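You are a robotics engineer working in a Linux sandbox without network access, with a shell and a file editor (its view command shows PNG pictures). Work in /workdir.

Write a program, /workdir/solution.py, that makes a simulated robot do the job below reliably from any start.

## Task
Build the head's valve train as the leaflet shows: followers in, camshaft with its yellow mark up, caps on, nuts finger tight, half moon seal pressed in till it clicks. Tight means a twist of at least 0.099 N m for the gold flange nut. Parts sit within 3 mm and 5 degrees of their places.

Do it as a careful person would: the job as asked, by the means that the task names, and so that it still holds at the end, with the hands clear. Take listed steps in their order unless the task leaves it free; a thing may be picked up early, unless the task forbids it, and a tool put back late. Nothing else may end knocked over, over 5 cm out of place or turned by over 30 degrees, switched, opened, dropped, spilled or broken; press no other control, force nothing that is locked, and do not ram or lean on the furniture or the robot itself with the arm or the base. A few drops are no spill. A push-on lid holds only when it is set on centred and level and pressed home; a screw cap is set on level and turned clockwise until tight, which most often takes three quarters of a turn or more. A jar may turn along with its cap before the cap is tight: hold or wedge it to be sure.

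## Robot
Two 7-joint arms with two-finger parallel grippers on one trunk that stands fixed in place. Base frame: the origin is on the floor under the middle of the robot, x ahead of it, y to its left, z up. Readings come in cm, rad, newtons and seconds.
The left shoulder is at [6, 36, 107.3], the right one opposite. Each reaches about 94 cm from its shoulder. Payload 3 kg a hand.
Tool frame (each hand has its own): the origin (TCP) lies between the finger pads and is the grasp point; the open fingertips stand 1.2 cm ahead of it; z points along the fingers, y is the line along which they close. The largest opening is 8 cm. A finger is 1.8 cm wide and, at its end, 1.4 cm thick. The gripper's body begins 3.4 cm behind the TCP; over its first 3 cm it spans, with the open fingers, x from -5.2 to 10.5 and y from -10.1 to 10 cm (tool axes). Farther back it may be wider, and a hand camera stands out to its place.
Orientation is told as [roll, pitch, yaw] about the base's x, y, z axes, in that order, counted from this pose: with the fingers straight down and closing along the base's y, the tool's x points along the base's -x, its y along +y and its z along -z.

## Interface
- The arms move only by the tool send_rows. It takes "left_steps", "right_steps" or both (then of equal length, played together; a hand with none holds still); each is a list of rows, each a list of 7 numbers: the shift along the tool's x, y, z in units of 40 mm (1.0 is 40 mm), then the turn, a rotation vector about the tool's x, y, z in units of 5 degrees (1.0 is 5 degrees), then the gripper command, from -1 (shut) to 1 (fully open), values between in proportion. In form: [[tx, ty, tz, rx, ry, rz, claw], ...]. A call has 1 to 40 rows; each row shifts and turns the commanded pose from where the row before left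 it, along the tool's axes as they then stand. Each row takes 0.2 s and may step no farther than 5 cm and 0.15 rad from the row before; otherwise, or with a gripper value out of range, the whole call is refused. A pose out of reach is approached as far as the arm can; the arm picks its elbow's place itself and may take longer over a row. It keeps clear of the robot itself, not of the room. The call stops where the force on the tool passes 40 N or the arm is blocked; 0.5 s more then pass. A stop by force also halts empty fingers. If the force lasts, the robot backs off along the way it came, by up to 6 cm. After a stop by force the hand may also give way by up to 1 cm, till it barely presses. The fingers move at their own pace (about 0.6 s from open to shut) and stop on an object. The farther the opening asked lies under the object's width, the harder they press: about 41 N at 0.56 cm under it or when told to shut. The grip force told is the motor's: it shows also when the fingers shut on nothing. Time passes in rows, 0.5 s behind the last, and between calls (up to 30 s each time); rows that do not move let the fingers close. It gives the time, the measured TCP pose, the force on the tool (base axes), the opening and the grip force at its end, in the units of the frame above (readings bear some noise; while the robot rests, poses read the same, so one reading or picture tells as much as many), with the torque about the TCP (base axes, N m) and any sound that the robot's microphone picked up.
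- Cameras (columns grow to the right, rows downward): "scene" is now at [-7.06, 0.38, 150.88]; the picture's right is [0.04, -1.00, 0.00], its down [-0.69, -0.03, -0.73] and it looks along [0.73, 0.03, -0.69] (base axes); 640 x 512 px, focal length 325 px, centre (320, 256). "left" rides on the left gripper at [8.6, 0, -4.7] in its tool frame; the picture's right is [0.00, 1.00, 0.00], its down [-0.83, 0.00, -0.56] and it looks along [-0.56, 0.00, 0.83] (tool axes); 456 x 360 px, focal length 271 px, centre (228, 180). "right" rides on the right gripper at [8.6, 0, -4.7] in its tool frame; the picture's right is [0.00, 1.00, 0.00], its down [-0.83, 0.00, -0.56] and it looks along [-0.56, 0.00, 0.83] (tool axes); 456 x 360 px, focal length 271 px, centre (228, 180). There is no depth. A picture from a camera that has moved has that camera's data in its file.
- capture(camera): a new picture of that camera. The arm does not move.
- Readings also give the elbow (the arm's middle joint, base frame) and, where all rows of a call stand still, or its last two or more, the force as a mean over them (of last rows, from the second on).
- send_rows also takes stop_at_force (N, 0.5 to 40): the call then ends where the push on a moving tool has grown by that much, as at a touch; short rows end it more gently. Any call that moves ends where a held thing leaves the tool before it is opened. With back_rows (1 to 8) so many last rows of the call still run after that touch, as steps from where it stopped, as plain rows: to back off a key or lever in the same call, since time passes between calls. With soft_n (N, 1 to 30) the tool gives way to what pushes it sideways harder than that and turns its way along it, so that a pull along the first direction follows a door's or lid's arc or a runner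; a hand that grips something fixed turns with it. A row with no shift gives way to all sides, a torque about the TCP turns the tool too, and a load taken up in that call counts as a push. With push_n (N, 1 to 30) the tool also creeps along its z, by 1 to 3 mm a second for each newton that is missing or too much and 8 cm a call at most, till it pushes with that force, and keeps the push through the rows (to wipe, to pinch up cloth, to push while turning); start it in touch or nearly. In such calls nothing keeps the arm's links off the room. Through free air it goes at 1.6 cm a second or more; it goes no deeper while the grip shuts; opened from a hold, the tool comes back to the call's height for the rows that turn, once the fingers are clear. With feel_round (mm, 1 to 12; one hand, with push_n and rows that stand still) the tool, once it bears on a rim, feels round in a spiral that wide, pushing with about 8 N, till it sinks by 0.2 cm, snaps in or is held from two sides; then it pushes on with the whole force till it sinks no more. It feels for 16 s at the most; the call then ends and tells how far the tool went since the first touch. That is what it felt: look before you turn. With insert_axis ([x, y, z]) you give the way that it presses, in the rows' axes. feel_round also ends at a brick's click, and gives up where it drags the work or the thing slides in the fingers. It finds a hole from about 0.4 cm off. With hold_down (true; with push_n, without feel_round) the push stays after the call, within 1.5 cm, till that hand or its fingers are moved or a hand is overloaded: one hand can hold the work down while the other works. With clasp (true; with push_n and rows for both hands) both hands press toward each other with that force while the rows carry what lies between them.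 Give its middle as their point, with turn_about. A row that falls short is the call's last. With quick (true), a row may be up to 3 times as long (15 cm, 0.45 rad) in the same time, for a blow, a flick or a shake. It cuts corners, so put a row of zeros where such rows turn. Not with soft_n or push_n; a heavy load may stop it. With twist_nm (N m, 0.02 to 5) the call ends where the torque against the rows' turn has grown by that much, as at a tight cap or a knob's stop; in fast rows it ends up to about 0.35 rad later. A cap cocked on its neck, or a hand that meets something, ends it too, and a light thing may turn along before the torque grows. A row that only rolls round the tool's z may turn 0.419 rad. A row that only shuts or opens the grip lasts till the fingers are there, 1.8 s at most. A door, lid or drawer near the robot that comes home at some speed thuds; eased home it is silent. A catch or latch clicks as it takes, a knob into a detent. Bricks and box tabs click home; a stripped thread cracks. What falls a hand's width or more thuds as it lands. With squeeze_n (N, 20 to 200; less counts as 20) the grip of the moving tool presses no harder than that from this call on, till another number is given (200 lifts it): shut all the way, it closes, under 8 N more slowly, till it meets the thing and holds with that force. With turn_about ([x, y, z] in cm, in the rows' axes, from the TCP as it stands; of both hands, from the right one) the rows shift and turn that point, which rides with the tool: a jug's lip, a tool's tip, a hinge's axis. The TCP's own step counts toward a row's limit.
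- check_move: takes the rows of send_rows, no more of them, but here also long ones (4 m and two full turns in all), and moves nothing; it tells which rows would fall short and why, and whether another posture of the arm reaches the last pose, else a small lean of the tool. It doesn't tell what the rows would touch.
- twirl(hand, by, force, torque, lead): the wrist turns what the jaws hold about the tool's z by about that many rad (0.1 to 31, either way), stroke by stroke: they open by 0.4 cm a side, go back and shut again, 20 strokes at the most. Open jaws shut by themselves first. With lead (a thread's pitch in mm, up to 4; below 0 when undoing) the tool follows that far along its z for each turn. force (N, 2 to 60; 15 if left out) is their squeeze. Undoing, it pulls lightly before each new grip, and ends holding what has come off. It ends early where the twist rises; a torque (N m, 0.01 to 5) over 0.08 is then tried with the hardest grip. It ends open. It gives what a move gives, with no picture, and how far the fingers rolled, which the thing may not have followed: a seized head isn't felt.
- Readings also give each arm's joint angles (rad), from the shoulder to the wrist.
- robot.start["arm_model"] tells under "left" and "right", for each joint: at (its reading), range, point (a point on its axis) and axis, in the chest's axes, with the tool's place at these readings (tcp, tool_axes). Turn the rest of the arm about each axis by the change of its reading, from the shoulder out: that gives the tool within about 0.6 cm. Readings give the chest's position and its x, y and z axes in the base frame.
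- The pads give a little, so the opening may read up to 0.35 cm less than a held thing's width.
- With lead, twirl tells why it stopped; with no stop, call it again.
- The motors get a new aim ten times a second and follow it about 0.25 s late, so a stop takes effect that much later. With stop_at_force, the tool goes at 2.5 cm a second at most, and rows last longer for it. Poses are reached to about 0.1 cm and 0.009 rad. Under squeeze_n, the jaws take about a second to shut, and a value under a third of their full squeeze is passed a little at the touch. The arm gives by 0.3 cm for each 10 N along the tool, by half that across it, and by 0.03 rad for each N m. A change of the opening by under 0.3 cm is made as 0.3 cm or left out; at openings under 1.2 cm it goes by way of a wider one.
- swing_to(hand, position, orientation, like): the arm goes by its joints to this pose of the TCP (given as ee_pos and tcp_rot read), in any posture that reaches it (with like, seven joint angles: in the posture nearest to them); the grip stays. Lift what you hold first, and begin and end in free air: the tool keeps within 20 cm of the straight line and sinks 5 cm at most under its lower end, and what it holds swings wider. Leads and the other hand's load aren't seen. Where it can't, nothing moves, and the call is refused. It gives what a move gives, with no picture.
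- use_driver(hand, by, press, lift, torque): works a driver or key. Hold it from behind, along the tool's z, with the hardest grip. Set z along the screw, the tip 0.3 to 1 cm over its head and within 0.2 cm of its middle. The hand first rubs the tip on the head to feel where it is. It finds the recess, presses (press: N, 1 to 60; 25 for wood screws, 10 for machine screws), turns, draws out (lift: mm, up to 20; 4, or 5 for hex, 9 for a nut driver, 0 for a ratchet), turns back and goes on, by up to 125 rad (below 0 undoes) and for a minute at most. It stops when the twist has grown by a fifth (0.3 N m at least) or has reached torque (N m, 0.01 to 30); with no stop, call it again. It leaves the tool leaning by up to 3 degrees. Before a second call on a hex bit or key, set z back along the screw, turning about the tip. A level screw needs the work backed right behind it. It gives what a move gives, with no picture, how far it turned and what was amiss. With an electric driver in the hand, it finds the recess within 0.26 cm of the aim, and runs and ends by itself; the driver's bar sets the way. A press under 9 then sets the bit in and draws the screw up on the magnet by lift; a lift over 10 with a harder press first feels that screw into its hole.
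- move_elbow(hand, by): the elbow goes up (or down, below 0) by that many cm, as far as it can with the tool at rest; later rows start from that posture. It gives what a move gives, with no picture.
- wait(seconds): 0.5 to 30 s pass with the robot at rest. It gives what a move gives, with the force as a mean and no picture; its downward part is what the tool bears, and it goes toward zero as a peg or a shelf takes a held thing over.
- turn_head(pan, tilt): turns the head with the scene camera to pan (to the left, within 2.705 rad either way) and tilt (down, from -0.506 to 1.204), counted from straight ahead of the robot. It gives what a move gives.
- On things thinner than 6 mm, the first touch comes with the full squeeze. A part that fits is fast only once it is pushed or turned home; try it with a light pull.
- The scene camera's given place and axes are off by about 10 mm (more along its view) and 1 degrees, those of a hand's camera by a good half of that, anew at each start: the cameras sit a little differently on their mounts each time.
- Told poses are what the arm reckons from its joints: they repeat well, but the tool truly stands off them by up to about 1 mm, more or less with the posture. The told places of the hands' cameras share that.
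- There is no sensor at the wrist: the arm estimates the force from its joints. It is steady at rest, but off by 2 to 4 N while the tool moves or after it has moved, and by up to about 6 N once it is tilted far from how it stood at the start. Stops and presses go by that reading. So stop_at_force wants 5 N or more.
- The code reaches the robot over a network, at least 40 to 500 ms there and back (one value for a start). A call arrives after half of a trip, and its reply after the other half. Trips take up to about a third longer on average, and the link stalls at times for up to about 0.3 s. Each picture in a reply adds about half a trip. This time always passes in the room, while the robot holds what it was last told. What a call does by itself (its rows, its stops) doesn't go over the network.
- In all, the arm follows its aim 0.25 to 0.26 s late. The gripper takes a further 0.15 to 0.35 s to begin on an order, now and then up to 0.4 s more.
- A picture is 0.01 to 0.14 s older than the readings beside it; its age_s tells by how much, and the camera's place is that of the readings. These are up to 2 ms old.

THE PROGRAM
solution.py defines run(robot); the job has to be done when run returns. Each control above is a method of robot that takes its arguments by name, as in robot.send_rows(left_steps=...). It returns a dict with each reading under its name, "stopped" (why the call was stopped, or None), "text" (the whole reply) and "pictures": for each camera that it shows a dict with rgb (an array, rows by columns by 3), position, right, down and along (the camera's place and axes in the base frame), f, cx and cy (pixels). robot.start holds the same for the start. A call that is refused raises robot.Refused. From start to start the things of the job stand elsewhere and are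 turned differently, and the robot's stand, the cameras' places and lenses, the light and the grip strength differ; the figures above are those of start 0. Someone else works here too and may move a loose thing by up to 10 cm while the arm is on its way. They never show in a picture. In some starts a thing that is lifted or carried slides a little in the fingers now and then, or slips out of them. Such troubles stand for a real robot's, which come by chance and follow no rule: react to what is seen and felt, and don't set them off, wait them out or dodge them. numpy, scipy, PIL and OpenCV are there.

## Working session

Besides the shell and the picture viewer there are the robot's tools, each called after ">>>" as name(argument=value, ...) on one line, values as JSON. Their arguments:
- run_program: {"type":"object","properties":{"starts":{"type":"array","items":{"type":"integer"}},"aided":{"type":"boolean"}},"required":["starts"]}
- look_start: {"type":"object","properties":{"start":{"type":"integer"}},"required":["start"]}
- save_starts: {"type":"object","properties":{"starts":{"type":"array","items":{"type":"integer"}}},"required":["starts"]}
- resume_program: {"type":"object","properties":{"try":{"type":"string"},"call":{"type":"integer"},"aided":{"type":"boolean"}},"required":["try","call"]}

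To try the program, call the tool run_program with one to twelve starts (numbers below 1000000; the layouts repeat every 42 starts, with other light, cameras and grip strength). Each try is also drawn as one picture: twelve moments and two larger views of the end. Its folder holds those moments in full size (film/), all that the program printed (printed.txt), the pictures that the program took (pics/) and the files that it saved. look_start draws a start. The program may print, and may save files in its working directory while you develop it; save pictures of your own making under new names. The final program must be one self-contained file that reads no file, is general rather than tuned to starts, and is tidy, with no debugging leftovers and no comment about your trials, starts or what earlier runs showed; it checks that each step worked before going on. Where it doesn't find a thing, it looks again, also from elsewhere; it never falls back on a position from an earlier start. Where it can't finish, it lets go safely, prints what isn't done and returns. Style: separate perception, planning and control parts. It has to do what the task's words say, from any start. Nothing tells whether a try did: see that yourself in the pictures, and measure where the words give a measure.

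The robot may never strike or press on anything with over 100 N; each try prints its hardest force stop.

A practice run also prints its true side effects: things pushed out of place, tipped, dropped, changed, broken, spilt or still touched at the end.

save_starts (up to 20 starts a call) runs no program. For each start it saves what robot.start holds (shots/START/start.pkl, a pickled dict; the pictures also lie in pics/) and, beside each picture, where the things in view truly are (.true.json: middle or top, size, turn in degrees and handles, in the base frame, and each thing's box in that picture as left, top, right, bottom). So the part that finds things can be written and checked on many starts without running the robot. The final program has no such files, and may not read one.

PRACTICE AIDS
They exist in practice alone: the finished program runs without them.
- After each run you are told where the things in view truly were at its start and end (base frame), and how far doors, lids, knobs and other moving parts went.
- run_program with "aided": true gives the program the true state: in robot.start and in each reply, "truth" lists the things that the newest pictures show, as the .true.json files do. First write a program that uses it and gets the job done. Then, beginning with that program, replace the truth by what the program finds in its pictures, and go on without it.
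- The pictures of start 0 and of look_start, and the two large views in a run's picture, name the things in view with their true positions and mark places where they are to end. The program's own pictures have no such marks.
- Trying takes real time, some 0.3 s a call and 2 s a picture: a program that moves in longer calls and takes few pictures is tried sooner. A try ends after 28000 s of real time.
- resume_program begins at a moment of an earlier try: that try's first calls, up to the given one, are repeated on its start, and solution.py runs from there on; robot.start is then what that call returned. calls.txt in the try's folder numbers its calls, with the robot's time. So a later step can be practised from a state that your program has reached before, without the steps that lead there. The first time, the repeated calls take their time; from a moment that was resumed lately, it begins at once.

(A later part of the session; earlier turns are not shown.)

```bash
cd /workdir && cat dev/src/c_perception.py dev/src/d_finding.py
```

```text
# ============================================================================
# Perception: the hand cameras, the head's place and the parts' poses
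# ============================================================================

class View:
    """A hand camera's picture, with the poses of the tool and the camera and the fingers' gap."""

    def __init__(self, picture, tool, mount, gap):
        self.rgb = picture["rgb"].astype(np.float32)
        self.focal = picture["f"]
        self.middle = np.array([picture["cx"], picture["cy"]]) - 0.5
        self.tool, self.mount, self.gap = tool, mount, gap
        self.edges = edge_field(self.rgb)

    @property
    def eye(self):
        return (self.tool @ self.mount)[:3, 3]

    def project(self, points, mount=None):
        local = apply(inverse(self.tool @ (self.mount if mount is None else mount)), points)
        return self.middle + self.focal * local[..., :2] / np.maximum(local[..., 2:], 1e-3)

    def shows(self, points, margin=2):
        """Which points are in the picture and not behind the fingers."""
        pixels = self.project(points)
        shown = np.all((pixels >= margin) & (pixels < np.array(self.rgb.shape[1::-1]) - margin), -1)
        eye = self.mount[:3, 3]
        sights = apply(inverse(self.tool), points) - eye
        for face in (1.0, -1.0):
            share = (face - eye[0]) / np.minimum(sights[..., 0], -1e-3)
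            _, y, z = np.moveaxis(eye + share[..., None] * sights, -1, 0)
            shown &= (share > 1) | (z > 1.35) | (np.abs(y) < self.gap / 2 - 0.05)
        return shown

    def sights(self, pixels):
        """The directions in which pixels look."""
        local = np.concatenate([(pixels - self.middle) / self.focal, np.ones_like(pixels[..., :1])], -1)
        return local @ (self.tool @ self.mount)[:3, :3].T / np.linalg.norm(local, axis=-1, keepdims=True)

    def colours(self, points):
        return sample(self.rgb, self.project(points))

    def plan(self, centre, radius, scale):
        """The level plane round a point as seen from above: colours, points, and which are in view."""
        steps = np.arange(-round(radius * scale), round(radius * scale) + 1) / scale
        points = centre + np.stack([*np.meshgrid(steps, steps), np.zeros((len(steps),) * 2)], -1)
        return self.colours(points), points, self.shows(points)


def sample(image, pixels):
    if image.ndim == 3:
        return np.stack([sample(image[..., channel], pixels) for channel in range(3)], -1)
    return map_coordinates(image, [pixels[..., 1], pixels[..., 0]], order=1, mode="nearest")


def edge_field(rgb):
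    """Gradients as complex numbers that point to the brighter side: about 1 on a clear edge, 0 beside it."""
    smooth = cv2.GaussianBlur(rgb, (0, 0), 0.8)
    slopes = (cv2.Scharr(smooth, -1, 1, 0) + 1j * cv2.Scharr(smooth, -1, 0, 1)) / 32
    slope = np.take_along_axis(slopes, np.abs(slopes).argmax(2)[..., None], 2)[..., 0]
    strength = np.abs(slope).astype(np.float32)
    grain = 0.3 + 1.5 * np.percentile(strength[strength > 0], 30)
    return slope / (cv2.dilate(strength, np.ones((5, 5), np.uint8)) + grain)


def visible_rows(part, view):
    return part.shape.seen_from(apply(inverse(part.pose), view.eye))


def edge_profiles(part, view, offsets):
    """The part's visible edge points, their normals in the picture, and the evidence along these."""
    rows = visible_rows(part, view)
    rows = rows[view.shows(apply(part.pose, rows[:, 0]))]
    points = apply(part.pose, rows[:, 0])
    pixels = view.project(points)
    along, darker = ((view.project(apply(part.pose, rows[:, 0] + 0.01 * rows[:, k])) - pixels) @ [1, 1j] for k in (1, 3))
    normals = 1j * along / np.abs(along)
    sides = -np.sign((darker * normals.conj()).real) * rows[:, 3].any(1)
    spots = (pixels @ [1, 1j])[:, None] + offsets * normals[:, None]
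    slopes = sample(view.edges, np.stack([spots.real, spots.imag], -1)) * normals.conj()[:, None]
    evidence = np.maximum(slopes.real ** 2 - 3 * slopes.imag ** 2, 0) * (slopes.real * sides[:, None] >= 0)
    return points, np.c_[normals.real, normals.imag], evidence, 1.0 + np.abs(sides)


def agreement(part, view):
    """The share of the part's edges that the picture bears out; edges of every direction must show."""
    _, normals, evidence, weights = edge_profiles(part, view, np.array([-0.7, 0, 0.7]))
    if len(weights) < 20 + len(visible_rows(part, view)) * (0.15 if part.kind is CAMSHAFT else 0.3):
        return 0.0
    directions = np.c_[cos(np.arange(0, 180, 22.5)), sin(np.arange(0, 180, 22.5))]
    groups = weights * (directions @ normals.T) ** 8
    return np.exp(np.mean(np.log(0.01 + groups @ evidence.max(1) / (groups.sum(1) + 1e-6))))


def moved(pose, pivot, motion):
    """The pose after a motion of (shift, rotation vector) about a point."""
    return shift(*pivot + motion[:3]) @ spin(*motion[3:]) @ shift(*-pivot) @ pose


def align(part, views, freedoms):
    """Fits a part to the pictures; each freedom is a motion as large as the doubt about it."""
    freedoms = np.array(freedoms, float)
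    offsets = np.arange(-24, 24.1, 0.5)
    trials = np.random.default_rng(0).uniform(-1, 1, (2500, len(freedoms)))
    for width in (1, 0.5, 0.25, 0.1, 0.04):
        votes = np.zeros(len(trials))
        for view in views:
            points, normals, evidence, weights = edge_profiles(part, view, offsets)
            if len(points) == 0:
                continue
            steps = [view.project(apply(moved(np.eye(4), part.centre, 0.01 * motion), points)) for motion in freedoms]
            gains = 100 * width * np.sum((np.array(steps) - view.project(points)) * normals, 2)
            blur = np.sqrt(np.mean(gains ** 2) * len(freedoms)) / len(trials) ** (1 / len(freedoms))
            evidence = gaussian_filter1d(evidence, 0.5 + 2 * blur, axis=1)
            cells = np.clip(np.round(2 * (trials @ gains - offsets[0])).astype(int), 0, len(offsets) - 1)
            votes += evidence[np.arange(len(points)), cells] @ weights
        best = trials[np.argsort(votes)[-1 if width > 0.2 else -8:]].mean(0)
        part = part.at(moved(part.pose, part.centre, width * best @ freedoms))
    return part


def peaks(scores, apart, floor, count):
    """Row and column of the highest local maxima."""
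    highest = cv2.dilate(scores, np.ones((2 * apart + 1,) * 2, np.uint8))
    cells = np.argwhere((scores >= highest) & (scores > floor))
    return cells[np.argsort(-scores[tuple(cells.T)])[:count]]


def bolt_holes_near(view, centre, radius):
    """Points of a level plane that look like one of the head's bolt holes, the best first."""
    scale = 10
    colours, points, shown = view.plan(centre, radius, scale)
    distance = np.hypot(*np.mgrid[-8:9, -8:9]) / scale
    template = np.clip((distance - BOLT_HOLE_RADIUS) * 6 + 0.5, 0, 1).astype(np.float32)
    scores = np.pad(cv2.matchTemplate(np.log(colours.mean(2) + 10), template, cv2.TM_CCOEFF_NORMED), 8) * shown
    return points[tuple(peaks(scores, 8, 0.65, 40).T)]


def find_head(view):
    """A first pose of the head from the pattern of its bolt holes, or None."""
    best, most = None, 6
    pattern = BOLT_HOLES[:, 0] + 1j * BOLT_HOLES[:, 1]
    for depth in (24, 27, 30, 33, 37):
        below = view.eye - [0, 0, depth]
        spots = (bolt_holes_near(view, below, 0.9 * depth) - below) @ [1, 1j, 0]
        for (a, b), row in itertools.product(itertools.permutations(spots, 2), range(4)):
            factor = (b - a) / (pattern[row + 4] - pattern[row])
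            if not 0.85 < abs(factor) < 1.15 or factor.real < 0:
                continue
            gaps = np.abs((a + factor * (pattern - pattern[row]))[:, None] - spots)
            met = gaps.min(1) < 0.9
            if met.sum() > most:
                factor, middle = np.polyfit(pattern[met], spots[gaps.argmin(1)[met]], 1)
                place = view.eye + np.array([middle.real, middle.imag, -depth]) / abs(factor)
                best = shift(*place) @ spin(z=np.angle(factor, deg=True)) @ shift(z=-BOLT_HOLES[0, 2])
                most = met.sum()
    return best


def bolt_hole_pixel(view, near, doubt):
    """The pixel of the middle of the bolt hole near a point, or None if no round hole shows there."""
    grey = view.rgb.mean(2)
    outward = np.c_[arc(1, count=32), np.zeros(32)]
    circle = np.c_[outward[:, :2], np.ones(32)]
    radii = np.linspace(0.2, 0.8, 25)
    for centre in bolt_holes_near(view, near, doubt + 1)[:3]:
        for _ in range(4):
            spokes = sample(grey, view.project(centre + radii[:, None] * outward[:, None]))
            rise = np.maximum(np.diff(np.sqrt(spokes + 5)), 0) ** 2
            rim = rise @ (radii[1:] + radii[:-1]) / 2 / (rise.sum(1) + 1e-6)
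            fit = np.linalg.lstsq(circle, rim, rcond=None)[0]
            centre = centre + [fit[0], fit[1], 0]
        dark = spokes[:, -1].min() > 1.3 * spokes[:, 0].mean()
        if dark and np.std(rim - circle @ fit) < 0.045 and abs(fit[2] - BOLT_HOLE_RADIUS) < 0.09:
            return view.project(centre)
    return None


class Calibration:
    """Fits the head's pose and the camera's place on the hand to the bolt holes in several views."""

    PRIOR = np.array([5, 5, 5, 10, 0.7, 0.7, 0.7, 0.7, 0.7, 0.7])
    WOBBLE = np.array([0.03, 0.03, 0.03, 0.06, 0.06, 0.06])

    def __init__(self):
        self.head, self.mount = np.eye(4), CAMERA_MOUNT
        self.middle, self.prior = np.zeros(10), self.PRIOR.copy()
        self.sightings = []
        self.misfit = np.inf

    def add(self, view):
        view.mount = self.mount
        doubt = 3.0 if len(self.sightings) < 3 else 1.0
        pixels = [bolt_hole_pixel(view, hole, doubt) for hole in apply(self.head, BOLT_HOLES)]
        seen = [k for k, pixel in enumerate(pixels) if pixel is not None]
        if len(seen) >= 3:
            self.sightings.append((view, BOLT_HOLES[seen], np.array([pixels[k] for k in seen])))
            self.solve()

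    def fix_height(self, height):
        """Takes in the head's height as a touch has told it."""
        self.middle[2], self.prior[2] = height, 0.02
        self.solve()

    @staticmethod
    def poses(values):
        return shift(*values[:3]) @ spin(z=values[3]), CAMERA_MOUNT @ shift(*values[4:7]) @ spin(*values[7:10])

    def misses(self, values):
        head, mount = self.poses(values)
        return np.concatenate([
            (view.project(apply(head, holes), mount @ shift(*wobble[:3]) @ spin(*wobble[3:])) - pixels).ravel()
            for (view, holes, pixels), wobble in zip(self.sightings, values[10:].reshape(-1, 6))])

    def solve(self):
        spread = np.r_[self.prior, np.tile(self.WOBBLE, len(self.sightings))]
        middle = np.r_[self.middle, np.zeros(6 * len(self.sightings))]
        fit = least_squares(lambda v: np.r_[self.misses(v) / 0.2, (v - middle) / spread], middle, loss="soft_l1")
        self.head, self.mount = self.poses(fit.x)
        self.misfit = np.median(np.abs(self.misses(fit.x)))


def loose_freedoms(sideways, height, turn):
    return np.eye(6)[[0, 1, 2, 5]] * np.array([sideways, sideways, height, turn])[:, None]


def sighted_freedoms(part, view, sideways, height):
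    """The doubt about a resting part that was seen in one picture: most along the line of sight."""
    freedoms = loose_freedoms(sideways, height, 1.5 if part.kind is CAMSHAFT else 10)
    sight = view.eye - part.centre
    freedoms[2, :3] = sight * height / sight[2]
    return freedoms[:3] if part.kind is FOLLOWER and abs(part.pose[2, 2]) > 0.99 else freedoms


def leeway(part):
    """The angle through which a part is tried out: the longer it is, the less."""
    return min(16, 70 / part.shape.radius)


def tilt_freedoms(part):
    return np.diag([0.25, 0.25, 0.35, leeway(part), leeway(part), leeway(part) / 3])


def held_freedoms(tool, sink, turn):
    """The doubt about a held part: it may sink between the pads and turn between them."""
    across, none = tool[:3, 1], np.zeros(3)
    return np.array([[0, 0, sink, 0, 0, 0], np.r_[0.15 * across, none], np.r_[none, turn * across]])


def wooden(colours):
    red, green, blue = np.moveaxis(colours + 4, -1, 0)
    return (red > 1.3 * blue) & (green > 0.6 * red) & (green < 0.92 * red) & (blue > 0.4 * green)


def golden(colours):
    red, green, blue = np.moveaxis(colours + 4, -1, 0)
    return (blue < 0.62 * green) & (green > 0.68 * red - 4) & (green < 1.05 * red)


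def colour_fit(part, view):
    """From 0 to 1, how well the picture has the part's colours where the part would be."""
    def colours(points):
        return view.colours(apply(part.pose, points))

    if part.cradled:
        ends = wooden(colours([[x, 0, -0.84] for x in (-2.05, 2.05)]))
        others = wooden(colours([[0, 0, 0], [0, -1.8, -1.75], [0, 1.8, -1.75], [-3.5, 0, -1.75], [3.5, 0, -1.75]]))
        return ends.any() and not others.any()
    if part.kind is CAMSHAFT:
        return 0.7 if mark_angle(part.pose, view) is None else 1.0
    inner = colours(part.shape.centre + 0.7 * (visible_rows(part, view)[:, 0] - part.shape.centre))
    if part.kind is FOLLOWER and part.upright:
        inner = colours(np.c_[arc(0.8), np.full(24, 2.6)])
    if part.kind is NUT:
        return golden(inner).mean() > 0.6
    usual = np.median(inner, 0)
    grey = usual.max() < 1.35 * usual.min() + 5
    return grey and (part.kind is not SEAL or usual.mean() < np.percentile(view.rgb, 85))


def likely_places(model, colours, scale):
    """Where in a picture from above the colours allow for such a part."""
    if model.kind is NUT:
        return cv2.blur(golden(colours).astype(np.float32), (scale, scale)) > 0.3
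    if model.cradled:
        _, labels, stats, _ = cv2.connectedComponentsWithStats(wooden(colours).astype(np.uint8))
        small = (stats[:, 2:4].max(1) < 7 * scale) & (stats[:, 4] > 0.3 * scale ** 2)
        return cv2.distanceTransform((~small[labels]).astype(np.uint8), cv2.DIST_L2, 3) < 2.2 * scale
    return True


def likeness(part, views):
    """How well some pictures show a part as it is thought to lie, from 0 to 1."""
    return np.mean([agreement(part, view) * colour_fit(part, view) for view in views])


def match_maps(model, yaws, view, centre, radius, scale):
    """For each yaw, how well a picture bears out a part that rests at each point round a centre."""
    part, size = model.resting(*centre), model.shape.radius
    level = np.percentile(apply(part.pose, visible_rows(part, view)[:, 0])[:, 2], 70)
    colours, _, shown = view.plan(np.r_[centre[:2], level], radius + size, scale)
    field = edge_field(colours) * shown
    half = int(size * scale * 1.3) + 3
    scores = np.zeros((len(yaws), *field.shape), np.float32)
    for score, yaw in zip(scores, yaws):
        part = model.resting(*centre, yaw)
        rows = visible_rows(part, view)
        spots, ahead, darker = (
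            on_level(apply(part.pose, rows[:, 0] + 0.01 * step), view.eye, level) - (centre[0] + 1j * centre[1])
            for step in (0, rows[:, 1], rows[:, 3]))
        normals = 1j * (ahead - spots) / np.abs(ahead - spots)
        bright = -normals * np.sign(((darker - spots) * normals.conj()).real) * rows[:, 3].any(1)
        cells = np.clip(np.round(np.c_[spots.imag, spots.real] * scale).astype(int) + half, 0, 2 * half)
        weights = 1 / np.sum((normals[:, None] * normals.conj()).real ** 8, 1)
        score += correlate(field ** 2, cells, weights * normals ** 2, half) + correlate(field, cells, weights * bright, half)
        score /= weights @ (1 + np.abs(bright))
    scores *= likely_places(model, colours, scale)
    return scores


def spot_parts(model, views, centre, radius, count, rises=None):
    """Where, round a point of a level surface, pictures show a part in the model's posture.

    With rises, the part may rest that much higher; the search is then finer, and its finds may lie close together.
    """
    scale = 4 if model.kind is CAMSHAFT else 9 if rises is None else 15
    rises, apart = ([0], scale) if rises is None else (rises, 2)
    span = model.kind.symmetry if abs(model.pose[2, 2]) > 0.99 else 360
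    yaws = np.arange(0, span, min(15, np.degrees(0.24 / min(model.shape.radius, 7.5))))
    scores = 0
    for view in views:
        maps = match_maps(model, yaws, view, centre, radius, scale)
        sight = model.resting(*centre).centre - view.eye
        scores += np.array([np.roll(maps, np.round(rise * scale * sight[:2] / sight[2]).astype(int), (2, 1)) for rise in rises])
    steps = (np.arange(scores.shape[2]) - scores.shape[2] // 2) / scale
    best = scores.max((0, 1)) * (np.hypot(*np.meshgrid(steps, steps)) < radius) / len(views)
    found = []
    for row, column in peaks(best, apart, 0.05, count):
        rise, yaw = np.unravel_index(scores[:, :, row, column].argmax(), scores.shape[:2])
        found.append(model.resting(*centre + [steps[column], steps[row], rises[rise]], yaws[yaw]))
    return found


def clearest(parts, views):
    return sorted(parts, key=lambda part: -likeness(part, views))


def sight_parts(kind, view, level, count):
    """The upright parts that one picture seems to show on a level surface, the clearest first."""
    sight = view.sights(view.middle - [0, view.focal * sin(8)])
    centre = view.eye + sight * (level - view.eye[2]) / sight[2]
    models = [Part(kind, np.eye(4), cradled) for cradled in {False, kind is SEAL}]
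    found = [part for model in models for part in spot_parts(model, [view], centre, 18, count)]
    return clearest([align(part, [view], sighted_freedoms(part, view, 0.3, 0.7)) for part in found], [view])


def identify(kind, views, point, possible):
    """The part, in any possible posture, that best explains some pictures of a place from all round; or None."""
    models = [Part(kind, spin(x=tilt)) for tilt in kind.tilts] + [Part(kind, np.eye(4), True)] * (kind is SEAL)
    found = []
    for model in models:
        in_head = point[2] - (model.centre[2] - model.foot) + np.array([-1.6, 0, 1.6])
        levels, rise = (in_head, 0.75) if point[2] > FLOOR_Z - 3 else (BENCH_Z + np.array([0.3, 1.2]), 0.45)
        guesses = [part for level in levels for part in spot_parts(
            model, views, np.r_[point[:2], level], 3.8, 36, np.arange(-rise, rise + 0.1, 0.15))]
        guesses = clearest(filter(possible, guesses), views)[:3]
        found += [align(part, views, loose_freedoms(0.2, 0.2, 0.4 * leeway(part))) for part in guesses]
    found = clearest(filter(possible, found), views)[:4]
    tilted = [align(part, views, tilt_freedoms(part)) for part in found]
    return max(filter(possible, found + tilted), key=lambda part: likeness(part, views) / (1.1 if part in tilted else 1), default=None)


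def changes(before, after, known, size):
    """Pixels round which a picture differs from an earlier one from nearly the same pose, the plainest first.

    Where known parts are or were, a change counts for less. The size is that of the change sought, in pixels.
    """
    pixels = np.stack(np.meshgrid(*map(np.arange, after.rgb.shape[1::-1])), -1).astype(float)
    points = after.eye + 22 * after.sights(pixels)
    old, new = (np.log(cv2.GaussianBlur(rgb, (0, 0), 1.2) + 15) for rgb in (before.colours(points), after.rgb))
    new -= cv2.GaussianBlur(np.clip(new - old, -0.3, 0.3), (0, 0), 40)
    patch = np.ones((4, 4), np.uint8)
    excess = np.maximum(new - cv2.dilate(old, patch), cv2.erode(old, patch) - new).max(2)
    weights = (before.shows(points) & after.shows(points)).astype(np.float32)
    expected = np.zeros_like(weights)
    for part in known:
        for prism in part.shape.prisms:
            corners = np.clip(after.project(apply(part.pose, prism.corners)), -2000, 2000)
            cv2.fillConvexPoly(expected, cv2.convexHull(corners.astype(np.int32)), 1)
    weights *= 1 - 0.8 * cv2.dilate(expected, np.ones((9, 9), np.uint8))
    scores = cv2.GaussianBlur(weights * np.clip(excess / 0.12 - 0.3, 0, 1), (0, 0), size / 2)
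    return peaks(scores, round(size), 0.14, 3)[:, ::-1].astype(float)


def on_level(points, eye, level):
    """Where the lines from the eye through points meet a level plane, as x + iy."""
    return (eye + (points - eye) * ((level - eye[2]) / (points[:, 2:] - eye[2]))) @ [1, 1j, 0]


def correlate(field, cells, values, half):
    kernel = np.zeros((2 * half + 1,) * 2, complex)
    np.add.at(kernel, tuple(cells.T), values)
    return sum(cv2.filter2D(part(field).astype(np.float32), -1, part(kernel).astype(np.float32))
               for part in (np.real, np.imag))


def mark_angle(pose, view):
    """By how much a camshaft is rolled about its y away from this pose, or None if its mark does not show."""
    angles = np.arange(-180.0, 180.0, 0.5)
    ring = np.c_[MARK_RADIUS * sin(angles), np.full(len(angles), SPROCKET_Y), MARK_RADIUS * cos(angles)]
    facing = (ring * [1, 0, 1]) @ apply(inverse(pose), view.eye) > 0
    colours = view.colours(apply(pose, ring))
    yellow = golden(colours) & (colours[:, 1] > 50) & facing & view.shows(apply(pose, ring))
    spread = np.mean(np.exp(1j * np.radians(angles[yellow]))) if yellow.sum() > 8 else 0
    return np.angle(spread, deg=True) if abs(spread) > 0.98 else None


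def bare_spots(views, relief):
    """Rows of x, y, level and the room round it for the bare bench that the pictures show round the head."""
    scale = 4
    plans = [view.plan(np.array([0, 0, BENCH_Z]), 40, scale) for view in views]
    points = plans[0][1]
    by_head = (np.abs(points[..., 0]) < 20) & (np.abs(points[..., 1] - 7) < 22)
    bare = np.zeros(points.shape[:2], bool)
    for view, (colours, _, shown) in zip(views, plans):
        tones = np.log(cv2.GaussianBlur(colours, (0, 0), 1) + 8)
        slope = np.hypot(cv2.Sobel(tones, -1, 1, 0), cv2.Sobel(tones, -1, 0, 1)).max(2) / 8 * scale
        smooth = shown & (slope < 0.3) & (points[..., 0] < 12) & ~wooden(colours)
        smooth[smooth] = ~relief.hides(points[smooth], view.eye)
        if np.sum(smooth & by_head) > 30 * scale ** 2:
            change = tones - np.median(tones[smooth & by_head], 0)
            bare |= smooth & (np.ptp(change, axis=2) < 0.1) & (np.abs(change.mean(2) + 0.1) < 0.6)
    room = cv2.distanceTransform(bare.astype(np.uint8), cv2.DIST_L2, 5) / scale
    return np.c_[points[room > 1.5], room[room > 1.5]]
```

```bash
cd /workdir && cat dev/src/e_planning.py
```

```text
# ============================================================================
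# Planning: which arm takes a part, with which grip, and along which way
# ============================================================================

REACH = 71.2
YAW_RANGE = 152
UPPER_ARM, FOREARM = 32.66, 39.28
UNKNOWN_TOP = BENCH_Z + 5


def wrist_at(arm, poses):
    """Where the wrist's joints meet: behind the tool, and off its axis toward the shoulder."""
    axes = poses[..., :3, 2]
    behind = poses[..., :3, 3] - WRIST_BACK * axes
    inward = arm.shoulder - behind
    inward = inward - np.sum(inward * axes, -1, keepdims=True) * axes
    return behind + WRIST_OFFSET * inward / np.linalg.norm(inward, axis=-1, keepdims=True)


def stretch(arm, poses):
    """The distance from the shoulder to the wrist, which sets what the arm can reach."""
    return np.linalg.norm(wrist_at(arm, poses) - arm.shoulder, axis=-1)


def easy_yaw(arm, positions):
    """The tool's yaw at which the wrist is in the middle of its travel."""
    way = positions - arm.shoulder
    return np.degrees(np.arctan2(way[..., 1], way[..., 0])) - 45 * arm.sign


def wrist_turn(arm, poses):
    yaws = np.degrees(np.arctan2(-poses[..., 1, 0], -poses[..., 0, 0]))
    return wrap(yaws - easy_yaw(arm, poses[..., :3, 3]))


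def corner_angle(side, other_side, opposite):
    return np.degrees(np.arccos(np.clip((side ** 2 + other_side ** 2 - opposite ** 2) / (2 * side * other_side), -1, 1)))


def posture_cost(arm, poses, reach=REACH):
    """How near each tool pose brings an arm with its elbow up to a joint's end or to a singularity."""
    way = wrist_at(arm, poses) - arm.shoulder
    span, level = np.linalg.norm(way, axis=1), np.linalg.norm(way[:, :2], axis=1)
    outward = way * [1, 1, 0] / level[:, None]
    slope = np.degrees(np.arctan2(level, -way[:, 2]))
    shoulder_lean = 165.4 - slope - corner_angle(UPPER_ARM, span, FOREARM)
    forearm_lean = slope - corner_angle(FOREARM, span, UPPER_ARM) - 12.1
    bend = forearm_lean - np.degrees(np.arctan2(np.sum(poses[:, :3, 2] * outward, 1), -poses[:, 2, 2]))
    forearm = outward * sin(forearm_lean)[:, None] - np.outer(cos(forearm_lean), [0, 0, 1])
    x, y, _ = np.einsum("nij,ni->jn", poses[:, :3, :3], forearm)
    turns = np.abs(wrist_turn(arm, poses))
    leaning_turns = np.abs(wrap(np.degrees(np.arctan2(-y, -x)) + 45 * arm.sign))
    costs = (0.5 * np.maximum(span - 69.5, 0) + 0.02 * np.maximum(np.maximum(turns, leaning_turns) - 135, 0)
             + 0.1 * np.maximum(28 - bend, 0) + 0.2 * np.maximum(12 - bend, 0) + 0.15 * np.maximum(10 - shoulder_lean, 0))
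    able = (span < reach) & (turns < YAW_RANGE) & np.where(bend > 10, leaning_turns < YAW_RANGE + 10, bend > -29)
    return np.where(able, costs, np.inf)


def within_reach(arm, pose):
    """The pose, drawn toward the shoulder as far as the arm needs."""
    inward = (arm.shoulder - pose[:3, 3]) * [1, 1, 0]
    while stretch(arm, pose) > REACH + 0.2:
        pose = shift(*0.2 * inward / np.linalg.norm(inward)) @ pose
    return pose


def bearings(arm, pose):
    """A tool pose as the shoulder sees it: heading, distance, height, the two leans, and the twist."""
    x, y, z = pose[:3, 3] - arm.shoulder
    heading = np.degrees(np.arctan2(y, x))
    rotation = Rotation.from_matrix((spin(z=-heading) @ pose @ FINGERS_DOWN)[:3, :3])
    twist = wrap(2 * np.degrees(np.arctan2(*rotation.as_quat()[2:])) + 45 * arm.sign) - 45 * arm.sign
    lean = (rotation * Rotation.from_euler("z", -twist, degrees=True)).as_rotvec(degrees=True)
    return np.array([heading, np.hypot(x, y), z, *lean[:2], twist])


def glide(arm, start, goal, step=4.0):
    """The poses from one to another in an arc round the shoulder, with the wrist turning the way that it can."""
    def poses(count):
        return [shift(*arm.shoulder) @ spin(z=heading) @ shift(distance, 0, z) @ spin(*lean) @ spin(z=twist) @ FINGERS_DOWN
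                for heading, distance, z, *lean, twist in np.linspace(bearings(arm, start), bearings(arm, goal), count + 1)]

    sample = np.array(poses(6))
    changes = inverse(sample[:-1]) @ sample[1:]
    turn = np.degrees(Rotation.from_matrix(changes[:, :3, :3]).magnitude()).max()
    return poses(int(6 * max(np.linalg.norm(changes[:, :3, 3], axis=1).max() / step, turn / 8)) + 1)[1:]


class Relief:
    """The heights of what stands on the bench, as a map in the head's frame."""

    CELL, HALF = 0.2, 60

    def __init__(self, parts, rest):
        tops = [(apply(pose, [[x + i * dx, y + j * dy, top] for i in (-1, 1) for j in (-1, 1)]))
                for pose, blocks in [(np.eye(4), FIXED_BLOCKS), (RACK_POSE, RACK_BLOCKS), (rest, REST_BLOCKS)]
                if pose is not None for x, y, dx, dy, top in blocks]
        tops += [apply(part.pose, prism.corners) for part in parts for prism in part.shape.prisms]
        heights = np.full((round(2 * self.HALF / self.CELL),) * 2, BENCH_Z, np.float32)
        for corners in sorted(tops, key=lambda corners: corners[:, 2].max()):
            cv2.fillConvexPoly(heights, cv2.convexHull(self.cells(corners)), float(corners[:, 2].max()))
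        self.lean = cv2.erode(heights, np.ones((3, 3), np.uint8))
        self.tight, self.roomy = (
            cv2.dilate(heights, cv2.getStructuringElement(cv2.MORPH_ELLIPSE, (size, size))) for size in (3, 13))

    def cells(self, points):
        cells = np.round((points[..., :2] + self.HALF) / self.CELL)
        return np.clip(cells, 0, 2 * self.HALF / self.CELL - 1).astype(np.int32)

    def hides(self, points, eye):
        """Which points lie in or behind something, as seen from the eye."""
        rays = points[..., None, :] + np.linspace(0, 0.9, 60)[:, None] ** 2 * (eye - points[..., None, :])
        columns, rows = np.moveaxis(self.cells(rays), -1, 0)
        return np.any(rays[..., 2] < self.lean[rows, columns] - 0.25, -1)

    def hit(self, eye, sight, height):
        """Where a line of sight first comes within a height of the map."""
        points = eye + np.arange(5, 60, 0.1)[:, None] * sight
        columns, rows = self.cells(points).T
        return points[np.argmax(points[:, 2] < self.lean[rows, columns] + height)]

    def room(self, points):
        """How high each set of points is over the map: reckoned tightly, and with a margin to the sides."""
        columns, rows = np.moveaxis(self.cells(points), -1, 0)
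        return [(points[..., 2] - heights[rows, columns]).min(-1) for heights in (self.tight, self.roomy)]


def placed(poses, points):
    return points @ poses[:, :3, :3].transpose(0, 2, 1) + poses[:, None, :3, 3]


def hand_at(arm, poses):
    """For each tool pose, points on the hand's body and on the forearm's end."""
    wrists = wrist_at(arm, poses)
    ahead = (wrists - arm.shoulder) * [1, 1, 0]
    ahead /= np.linalg.norm(ahead, axis=1, keepdims=True)
    axes = np.stack([ahead, np.cross(ahead, [0, 0, arm.sign]), 0 * ahead + [0, 0, 1]], 1)
    return np.concatenate([placed(poses, HAND_BODY), wrists[:, None] + FOREARM_END @ axes], 1)


def strain(arm, relief, poses, opening, reach=REACH):
    """How awkward each tool pose is; infinite where the arm cannot take it or the hand would hit something."""
    costs = posture_cost(arm, poses, reach)
    able = np.isfinite(costs)
    body = hand_at(arm, poses[able])
    (body_room, body_margin), (finger_room, _) = (
        relief.room(body), relief.room(placed(poses[able], finger_points(opening))))
    lowest = body[..., 2].min(1)
    cramped = 0.4 * np.maximum(UNKNOWN_TOP - lowest, 0) + 0.5 * np.clip(0.3 - body_margin, 0, 1.5)
    costs[able] += np.where((body_room > 0) & (finger_room > 0) & (lowest > BENCH_Z + 1.6), cramped, np.inf)
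    for pose in arm.shunned:
        costs += 10 * np.all(np.abs(poses - pose)[:, :3] < np.c_[np.full((3, 3), 0.3), (1.5, 1.5, 4.5)], (1, 2))
    return costs


def route(arm, relief, goal, load, clearance=1.5, pace=4.0):
    """The poses from where the arm is to a goal: up as far as needed, across, and down."""
    start = arm.aim
    across = np.array([within_reach(arm, pose) for pose in [start] + glide(arm, start, goal, 1.0)])
    ahead = np.vstack([finger_points(arm.gap), finger_points(max(arm.gap, arm.opening)), load])
    points = np.concatenate([hand_at(arm, across), placed(across, ahead)], 1)
    clear = np.minimum(relief.room(points)[1], points[..., 2].min(1) - BENCH_Z - 1.3)
    height = np.max(across[:, 2, 3] + clearance - clear)
    first, last = (within_reach(arm, shift(z=max(0, height - pose[2, 3])) @ pose) for pose in (start, goal))
    way = [within_reach(arm, pose) for pose in glide(arm, first, last, pace)]
    if first[2, 3] > start[2, 3]:
        way = [within_reach(arm, pose) for pose in glide(arm, start, shift(z=height - start[2, 3]) @ start, 2.0)] + [first] + way
    if last[2, 3] > goal[2, 3]:
        way += [last] * 2 + [within_reach(arm, pose) for pose in glide(arm, shift(z=height - goal[2, 3]) @ goal, goal, 2.0)]
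    return [step for before, after in zip([start] + way, way + [goal]) for step in glide(arm, before, after, 4.8)]


def looking_at(point, distance, yaw, pitch, roll=0):
    """The tool pose whose camera has a point in the middle of its free view."""
    tool = tool_pose((0, 0, 0), yaw, pitch, roll)
    return shift(*point - apply(tool @ CAMERA_MOUNT, [0, -distance * sin(8), distance * cos(8)])) @ tool


def plan_blind_look(arm, point):
    """A tool pose that looks down on a point from so high that nothing on the bench is in the way, or None."""
    choices = np.array(list(itertools.product(range(0, 360, 30), (36, 25))))
    poses = np.array([looking_at(point, 32.5, *choice) for choice in choices])
    costs = posture_cost(arm, poses) + np.abs(sin(choices[:, 0])) + 0.15 * (36 - choices[:, 1])
    return poses[costs.argmin()] if np.isfinite(costs.min()) else None


def plan_head_look(arm, relief, turn, pitch):
    """A tool pose with about this turn of the wrist and this pitch that shows many bolt holes, or None."""
    choices = np.array(list(itertools.product((0, -5, 5, -10, 10), (22, 26), range(-5, 56, 10), range(-30, 31, 15))))
    yaw = easy_yaw(arm, np.zeros(3)) - arm.sign * turn
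    poses = np.array([looking_at([0, y, FLOOR_Z], distance, yaw, *lean) for y, distance, *lean in choices])
    cameras = poses @ CAMERA_MOUNT
    across, down, depth = np.moveaxis(placed(inverse(cameras), BOLT_HOLES), -1, 0)
    sights = cameras[:, None, :3, 3] - BOLT_HOLES
    steep = sights[..., 2] > cos(36) * np.linalg.norm(sights, axis=2)
    shown = np.sum(steep & (np.abs(across / depth) < 0.75) & (np.abs(down / depth + 0.13) < 0.44), 1)
    costs = strain(arm, relief, shift(z=-3) @ poses, 8) + np.abs(choices[:, 2:] - [pitch, 0]) @ [0.12, 0.04] - shown
    costs[(shown < 3) | (stretch(arm, poses) > REACH)] = np.inf
    return poses[costs.argmin()] if np.isfinite(costs.min()) else None


def plan_look(arms, relief, point, distance, unlike=()):
    """The arm and the tool pose that look down on a point best, and unlike cameras at some other places."""
    choices = np.array(list(itertools.product((distance, distance + 4, distance + 9), range(0, 360, 30), (42, 32, 20, 5))))
    poses = np.array([looking_at(point, *choice) for choice in choices])
    eyes = (poses @ CAMERA_MOUNT)[:, :3, 3]
    flaws = 0.25 * (choices[:, 0] - distance) + 0.1 * (42 - choices[:, 2])
    flaws += [5 * relief.hides(point + [0, 0, 1], eye) for eye in eyes]
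    for other in unlike:
        flaws += [0.15 * max(0, 40 + 5 * len(unlike) - angle_between(eye - point, other - point)) for eye in eyes]
    costs = np.array([strain(arm, relief, shift(z=-2) @ poses, 8) + flaws + 0.7 * arm.parked
                      + np.abs(wrist_turn(arm, poses) - wrist_turn(arm, arm.aim)) / 200 for arm in arms])
    if not np.isfinite(costs.min()):
        raise Trouble("no camera gets over that place")
    side, best = np.unravel_index(costs.argmin(), costs.shape)
    return arms[side], poses[best]


def tips_on(point, yaw, pitch):
    """The tool pose in which the lowest edge of the shut fingers lies on a point."""
    tool = tool_pose((0, 0, 0), yaw, pitch)
    return shift(*point - apply(tool, [-0.9 * np.sign(pitch), 0, 1.2])) @ tool


def plan_press(arms, relief, points, yaws):
    """The arm and the tool pose that set the shut fingers on one of some points most squarely."""
    choices = list(itertools.product(points, yaws, (0, -8, 8, -15, 15, -22, 22)))
    poses = np.array([tips_on(np.array(point), yaw, pitch) for point, yaw, pitch in choices])
    leans = np.array([abs(pitch) for _, _, pitch in choices])
    costs = np.array([strain(arm, relief, shift(z=0.4) @ poses, 0) + leans / 5 + arm.parked for arm in arms])
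    if not np.isfinite(costs.min()):
        raise Trouble("no fingertip gets to that place")
    side, best = np.unravel_index(costs.argmin(), costs.shape)
    return arms[side], poses[best]


@dataclass(eq=False)
class Grip:
    """The tool's pose in a part's frame, and the part's width between the pads.

    A grip that is not square reaches farther, but is only good for shifting a part on the bench.
    """

    pose: np.ndarray
    width: float
    cost: float
    square: bool = True


def grip_from_above(tips, yaw, pitch, width, roll=0, twist=0, aside=0.0, cost=0.0):
    """A grip on a part's z axis, or aside from it along y, with the fingertips' lowest corner at a given height."""
    height = tips + 1.2 * cos(pitch) + 0.9 * abs(sin(pitch))
    slant = np.hypot(roll, twist)
    return Grip(tool_pose((0, aside, height), yaw + twist, pitch, roll), width, cost + (pitch / 22) ** 2 + slant / 2, slant == 0)


PITCHES = (0, -5, 5, -8, 8, -11, 11, -15, 15, -19, 19, -23, 23, -27, 27, 32)
SLANTS = [(pitch, roll) for pitch in range(-24, 25, 6) for roll in range(-21, 22, 3) if roll]
DEPTHS = [(0.95, 0), (1.3, 1.5), (1.7, 4)]
GRIPS = {
    FOLLOWER: [grip_from_above(tips, 0, pitch, 3.0, cost=cost) for tips, cost in DEPTHS for pitch in PITCHES]
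    + [grip_from_above(1.0, 0, pitch, 3.0, roll) for pitch, roll in SLANTS],
    CAP: [grip_from_above(1.3, 0, pitch, 1.6) for pitch in PITCHES],
    NUT: [grip_from_above(0.3, 0, pitch, 1.3) for pitch in PITCHES],
    SEAL: [grip_from_above(-0.85, 0, pitch, 1.3) for pitch in PITCHES]
    + [grip_from_above(-0.85, 0, pitch, 1.3, roll, twist) for pitch, roll in SLANTS for twist in (0, -6, 6, -14, 14, -22, 22)]
    + [grip_from_above(-0.45 - abs(pitch) / 90, 90, pitch, 3.35, aside=aside) for pitch in PITCHES[:9] for aside in (-0.15, 0.15)]
    + [grip_from_above(-0.45 - abs(pitch) / 150, 90, pitch, 3.35, roll, cost=2) for pitch, roll in SLANTS if abs(roll) < 7],
    CAMSHAFT: [Grip(tool_pose((0, -4.75, 0), yaw, 0, roll) @ shift(z=-0.3), 2.2, (roll / 30) ** 2)
               for yaw in (90, -90) for roll in range(-45, 46, 5)],
}
OPEN_TO_TAKE, OPEN_TO_LEAVE = 1.3, 0.7


def alike(kind, pose):
    """All the poses in which a part looks as it does in this one."""
    return np.array([pose @ spin(z=angle) for angle in range(0, 360, kind.symmetry)])


def rate_grips(choices, relief, kind, pose, slack):
    """For each pair of arm and grip that can have a part in this pose: the cost, and the tool's pose."""
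    rated, poses = {}, alike(kind, pose)
    for (arm, width), group in itertools.groupby(choices, lambda choice: (choice[0], choice[1].width)):
        grips = [grip for _, grip in group]
        tools = poses @ np.array([grip.pose for grip in grips])[:, None]
        costs = strain(arm, relief, tools.reshape(-1, 4, 4), width + slack).reshape(len(grips), -1)
        for grip, options, ratings in zip(grips, tools, costs + np.abs(wrist_turn(arm, tools)) / 500):
            if np.isfinite(ratings.min()):
                rated[arm, grip] = ratings.min() + grip.cost / 2, options[ratings.argmin()]
    return rated


@dataclass
class Leg:
    """One carry of a part: to its goal or, if it is not the last leg, to a place on the bench, where it may topple."""

    arm: object
    grip: Grip
    take: np.ndarray
    leave: np.ndarray
    last: bool
    cost: float
    topples: bool = False

    def grasps(self, gap):
        """Whether fingers at this gap have the part as planned; a pinch may turn it as it closes."""
        least, most = (-0.38 * self.grip.width, 1.15) if self.topples else (-0.4, 0.12 if self.grip.square else 0.3)
        return least < gap - self.grip.width < most


def legs_between(takes, leaves, last, further=0.0):
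    return [Leg(*choice, takes[choice][1], leaves[choice][1], last, takes[choice][0] + leaves[choice][0] + further)
            for choice in takes if choice in leaves]


def cheapest(legs):
    return min(legs, key=lambda leg: leg.cost, default=None)


def rate_goal(arms, relief, kind, goal):
    square = [grip for grip in GRIPS[kind] if grip.square]
    return rate_grips(itertools.product(arms, square), relief, kind, goal, OPEN_TO_LEAVE)


def plan_direct(arms, relief, part, goal):
    """The best way to carry a part to its goal in one leg, or None."""
    leaves = rate_goal(arms, relief, part.kind, goal)
    return cheapest(legs_between(rate_grips(leaves, relief, part.kind, part.pose, OPEN_TO_TAKE), leaves, True))


def remoteness(arms, points):
    """How far points are from the farther shoulder."""
    return np.max([np.linalg.norm(points[..., :2] - arm.shoulder[:2], axis=-1) for arm in arms], 0)


def resting_spots(arms, relief, part, spots):
    """Of spots of (x, y, level, room), those that take a part, each with a cost; the handiest come first.

    A good spot is roomy, near the part, and well away from the bench's front edge.
    """
    size = np.linalg.norm((part.kind.shape.points - part.kind.shape.centre)[:, :2], axis=1).max()
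    spots = spots[spots[:, 3] > size + 0.5]
    spots = spots[relief.room(spots[:, None, :3] + np.c_[arc(size), np.full(24, 0.1)])[1] > 0]
    costs = (np.maximum(2 + size - spots[:, 3], 0) + 0.25 * np.maximum(-15 - spots[:, 0], 0)
             + 0.04 * np.linalg.norm(spots[:, :2] - part.centre[:2], axis=1))
    chosen = []
    for k in np.argsort(costs + 0.25 * np.maximum(remoteness(arms, spots) - 76, 0)):
        if len(chosen) < 60 and all(np.linalg.norm(spots[k, :2] - other[:2]) > 1.8 for other, _ in chosen):
            chosen.append((spots[k, :3], costs[k]))
    return chosen


def plan_relay(arms, relief, part, goal, spots):
    """A leg to a place on the bench from where another arm or another grip does better, or None."""
    kind = part.kind
    for square in (True, False):
        choices = itertools.product(arms, [grip for grip in GRIPS[kind] if grip.square == square])
        takes = rate_grips(choices, relief, kind, part.pose, OPEN_TO_TAKE)
        if takes:
            break
    takes = dict(sorted(takes.items(), key=lambda item: item[1][0])[:12])
    leaves = rate_goal(arms, relief, kind, goal)
    legs = []
    spots = resting_spots(arms, relief, part, spots) if takes and leaves else []
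    for (spot, cramped), yaw in itertools.product(spots, range(0, kind.symmetry, 30)):
        place = Part(kind, np.eye(4)).resting(*spot, yaw).pose
        onward = cheapest(legs_between(rate_grips(leaves, relief, kind, place, OPEN_TO_TAKE + 0.4), leaves, True))
        if onward or remoteness(arms, place[:3, 3]) < remoteness(arms, part.centre) - 3:
            further = cramped + (onward.cost if onward else 20)
            legs += legs_between(takes, rate_grips(takes, relief, kind, place, OPEN_TO_TAKE), False, further)
        if sum(leg.cost < 20 for leg in legs) > 150:
            break
    return cheapest(legs)


# Where a part can be pinched however it lies: a point between the pads, their line and the width, in its frame.
PINCHES = {
    FOLLOWER: [((0, 0, z), (0, 1, 0), 3.0) for z in (0.6, 1.28, 1.95)]
    + [((0, 0, 1.28), (0, 0, 1), 2.6), ((0, 0, 1.28), (0, 0.757, 0.653), 3.9)],
    CAMSHAFT: [((0, y, 0), (1, 0, 0), 2.2) for y in (-4.75, 0)],
    CAP: [((0, 0, 1), (1, 0, 0), 6.7)] + [((x, 0, 1.3), (0, 1, 0), 1.6) for x in (-2.2, 0, 2.2)],
    NUT: [((0, 0, 0.55), (0, 1, 0), 1.4), ((0, 0, 0.55), (1, 0, 0), 1.5), ((0, 0, 0.55), (0, 0, 1), 1.1)],
    SEAL: [((0, 0, -0.3), (1, 0, 0), 3.35), ((0, 0, -0.7), (0, 1, 0), 1.3)],
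}
PINCH_PITCHES = np.arange(-25, 51, 5)


def pinches(arm, relief, part):
    """The tool's pose and the grip for each way in which an arm can pinch a part as it lies.

    The pads close level, and turn a part that lies askew square to them.
    """
    leans = list(itertools.product(PINCH_PITCHES, (0, 0.45, 0.9)))
    tools = np.array([spin(y=pitch) @ FINGERS_DOWN @ shift(z=-back) for pitch, back in leans])
    flaws = np.array([(pitch / 45) ** 2 + 2 * back ** 2 for pitch, back in leans])
    for (point, line, width), pose, sense in itertools.product(PINCHES[part.kind], alike(part.kind, part.pose), (1, -1)):
        x, y, z = sense * pose[:3, :3] @ line
        askew = np.degrees(np.arctan2(z, np.hypot(x, y)))
        if abs(askew) < 24:
            middle = shift(*apply(pose, point)) @ spin(z=np.degrees(np.arctan2(-x, y)))
            costs = strain(arm, relief, middle @ tools, min(8, width + OPEN_TO_TAKE)) + flaws + abs(askew) / 6 + (width > 3.5)
            hand = np.vstack([finger_points(width + OPEN_TO_TAKE), HAND_BODY + [0, 0, 0.4]])
            able = np.isfinite(costs) & (placed(middle @ tools, hand)[..., 2].min(1) > part.foot + 0.12)
            for tool, cost in zip(tools[able], costs[able]):
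                yield middle @ tool, Grip(inverse(part.pose) @ middle @ spin(x=askew) @ tool, width, cost, False)


def plan_rescue(arms, relief, part, spots):
    """A leg that takes a fallen or hemmed-in part to a free spot and leaves it as upright as the hand can, or None."""
    leaving = np.array([tool_pose((0, 0, 0), 0, pitch) for pitch in PINCH_PITCHES])
    options = []
    for arm in arms:
        for take, grip in pinches(arm, relief, part):
            tilts = np.degrees(np.arccos(np.clip(leaving[:, 2, :3] @ grip.pose[2, :3], -1, 1)))
            costs = grip.cost + tilts / 8 + (PINCH_PITCHES / 45) ** 2 + 2 * (PINCH_PITCHES < -20)
            options += [(costs[k], arm, grip, take, leaving[k]) for k in np.argsort(costs)[:3]]
    spots = resting_spots(arms, relief, part, spots)[:25]
    legs = []
    for cost, arm, grip, take, lean in sorted(options, key=lambda option: option[0])[:120] if spots else []:
        held = part.at(lean @ inverse(grip.pose))
        sink = min(held.foot, apply(lean, finger_points(grip.width))[:, 2].min())
        lean = shift(*-held.centre[:2], -sink) @ lean
        leaves = np.array([shift(*spot) @ spin(z=yaw) @ lean for spot, _ in spots for yaw in range(0, 360, 30)])
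        costs = cost + strain(arm, relief, leaves, grip.width + OPEN_TO_LEAVE) + np.repeat([each for _, each in spots], 12)
        if np.isfinite(costs.min()):
            legs.append(Leg(arm, grip, take, leaves[costs.argmin()], False, costs.min(), True))
        if len(legs) >= 12:
            break
    return cheapest(legs)


@dataclass
class Strokes:
    """How a nut is turned: from the first yaw clockwise by the sweep, again and again."""

    arm: object
    pitch: float
    first: float
    sweep: float


def nut_tool(stud, tips, yaw, pitch):
    return shift(*stud[:2]) @ grip_from_above(tips, yaw, pitch, 1.3).pose


def plan_strokes(arms, relief, stud, tips):
    """The arm and the lean that turn a nut farthest in one stroke with the least lean."""
    options = []
    turns = np.arange(-150, 151, 10)
    for arm, pitch in itertools.product(arms, (0, -5, -10, -15, -20, -24, 10, 20, 28)):
        yaws = easy_yaw(arm, stud) + turns
        poses = np.array([nut_tool(stud, tips, yaw, pitch) for yaw in yaws])
        costs = strain(arm, relief, poses, 2.2, REACH - 0.6 if pitch else REACH)
        for sweep in (60, 120, 180, 240):
            windows = np.lib.stride_tricks.sliding_window_view(costs + np.abs(turns) / 1000, sweep // 10 + 1).max(1)
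            cost = windows.min() + 180 / sweep + (pitch / 18) ** 2 + 0.5 * bool(pitch) + 0.3 * arm.parked
            options.append((cost, Strokes(arm, pitch, yaws[windows.argmin()] + sweep, sweep)))
    cost, strokes = min(options, key=lambda option: option[0])
    if not np.isfinite(cost):
        raise Trouble("no arm can turn the nut")
    return strokes
```

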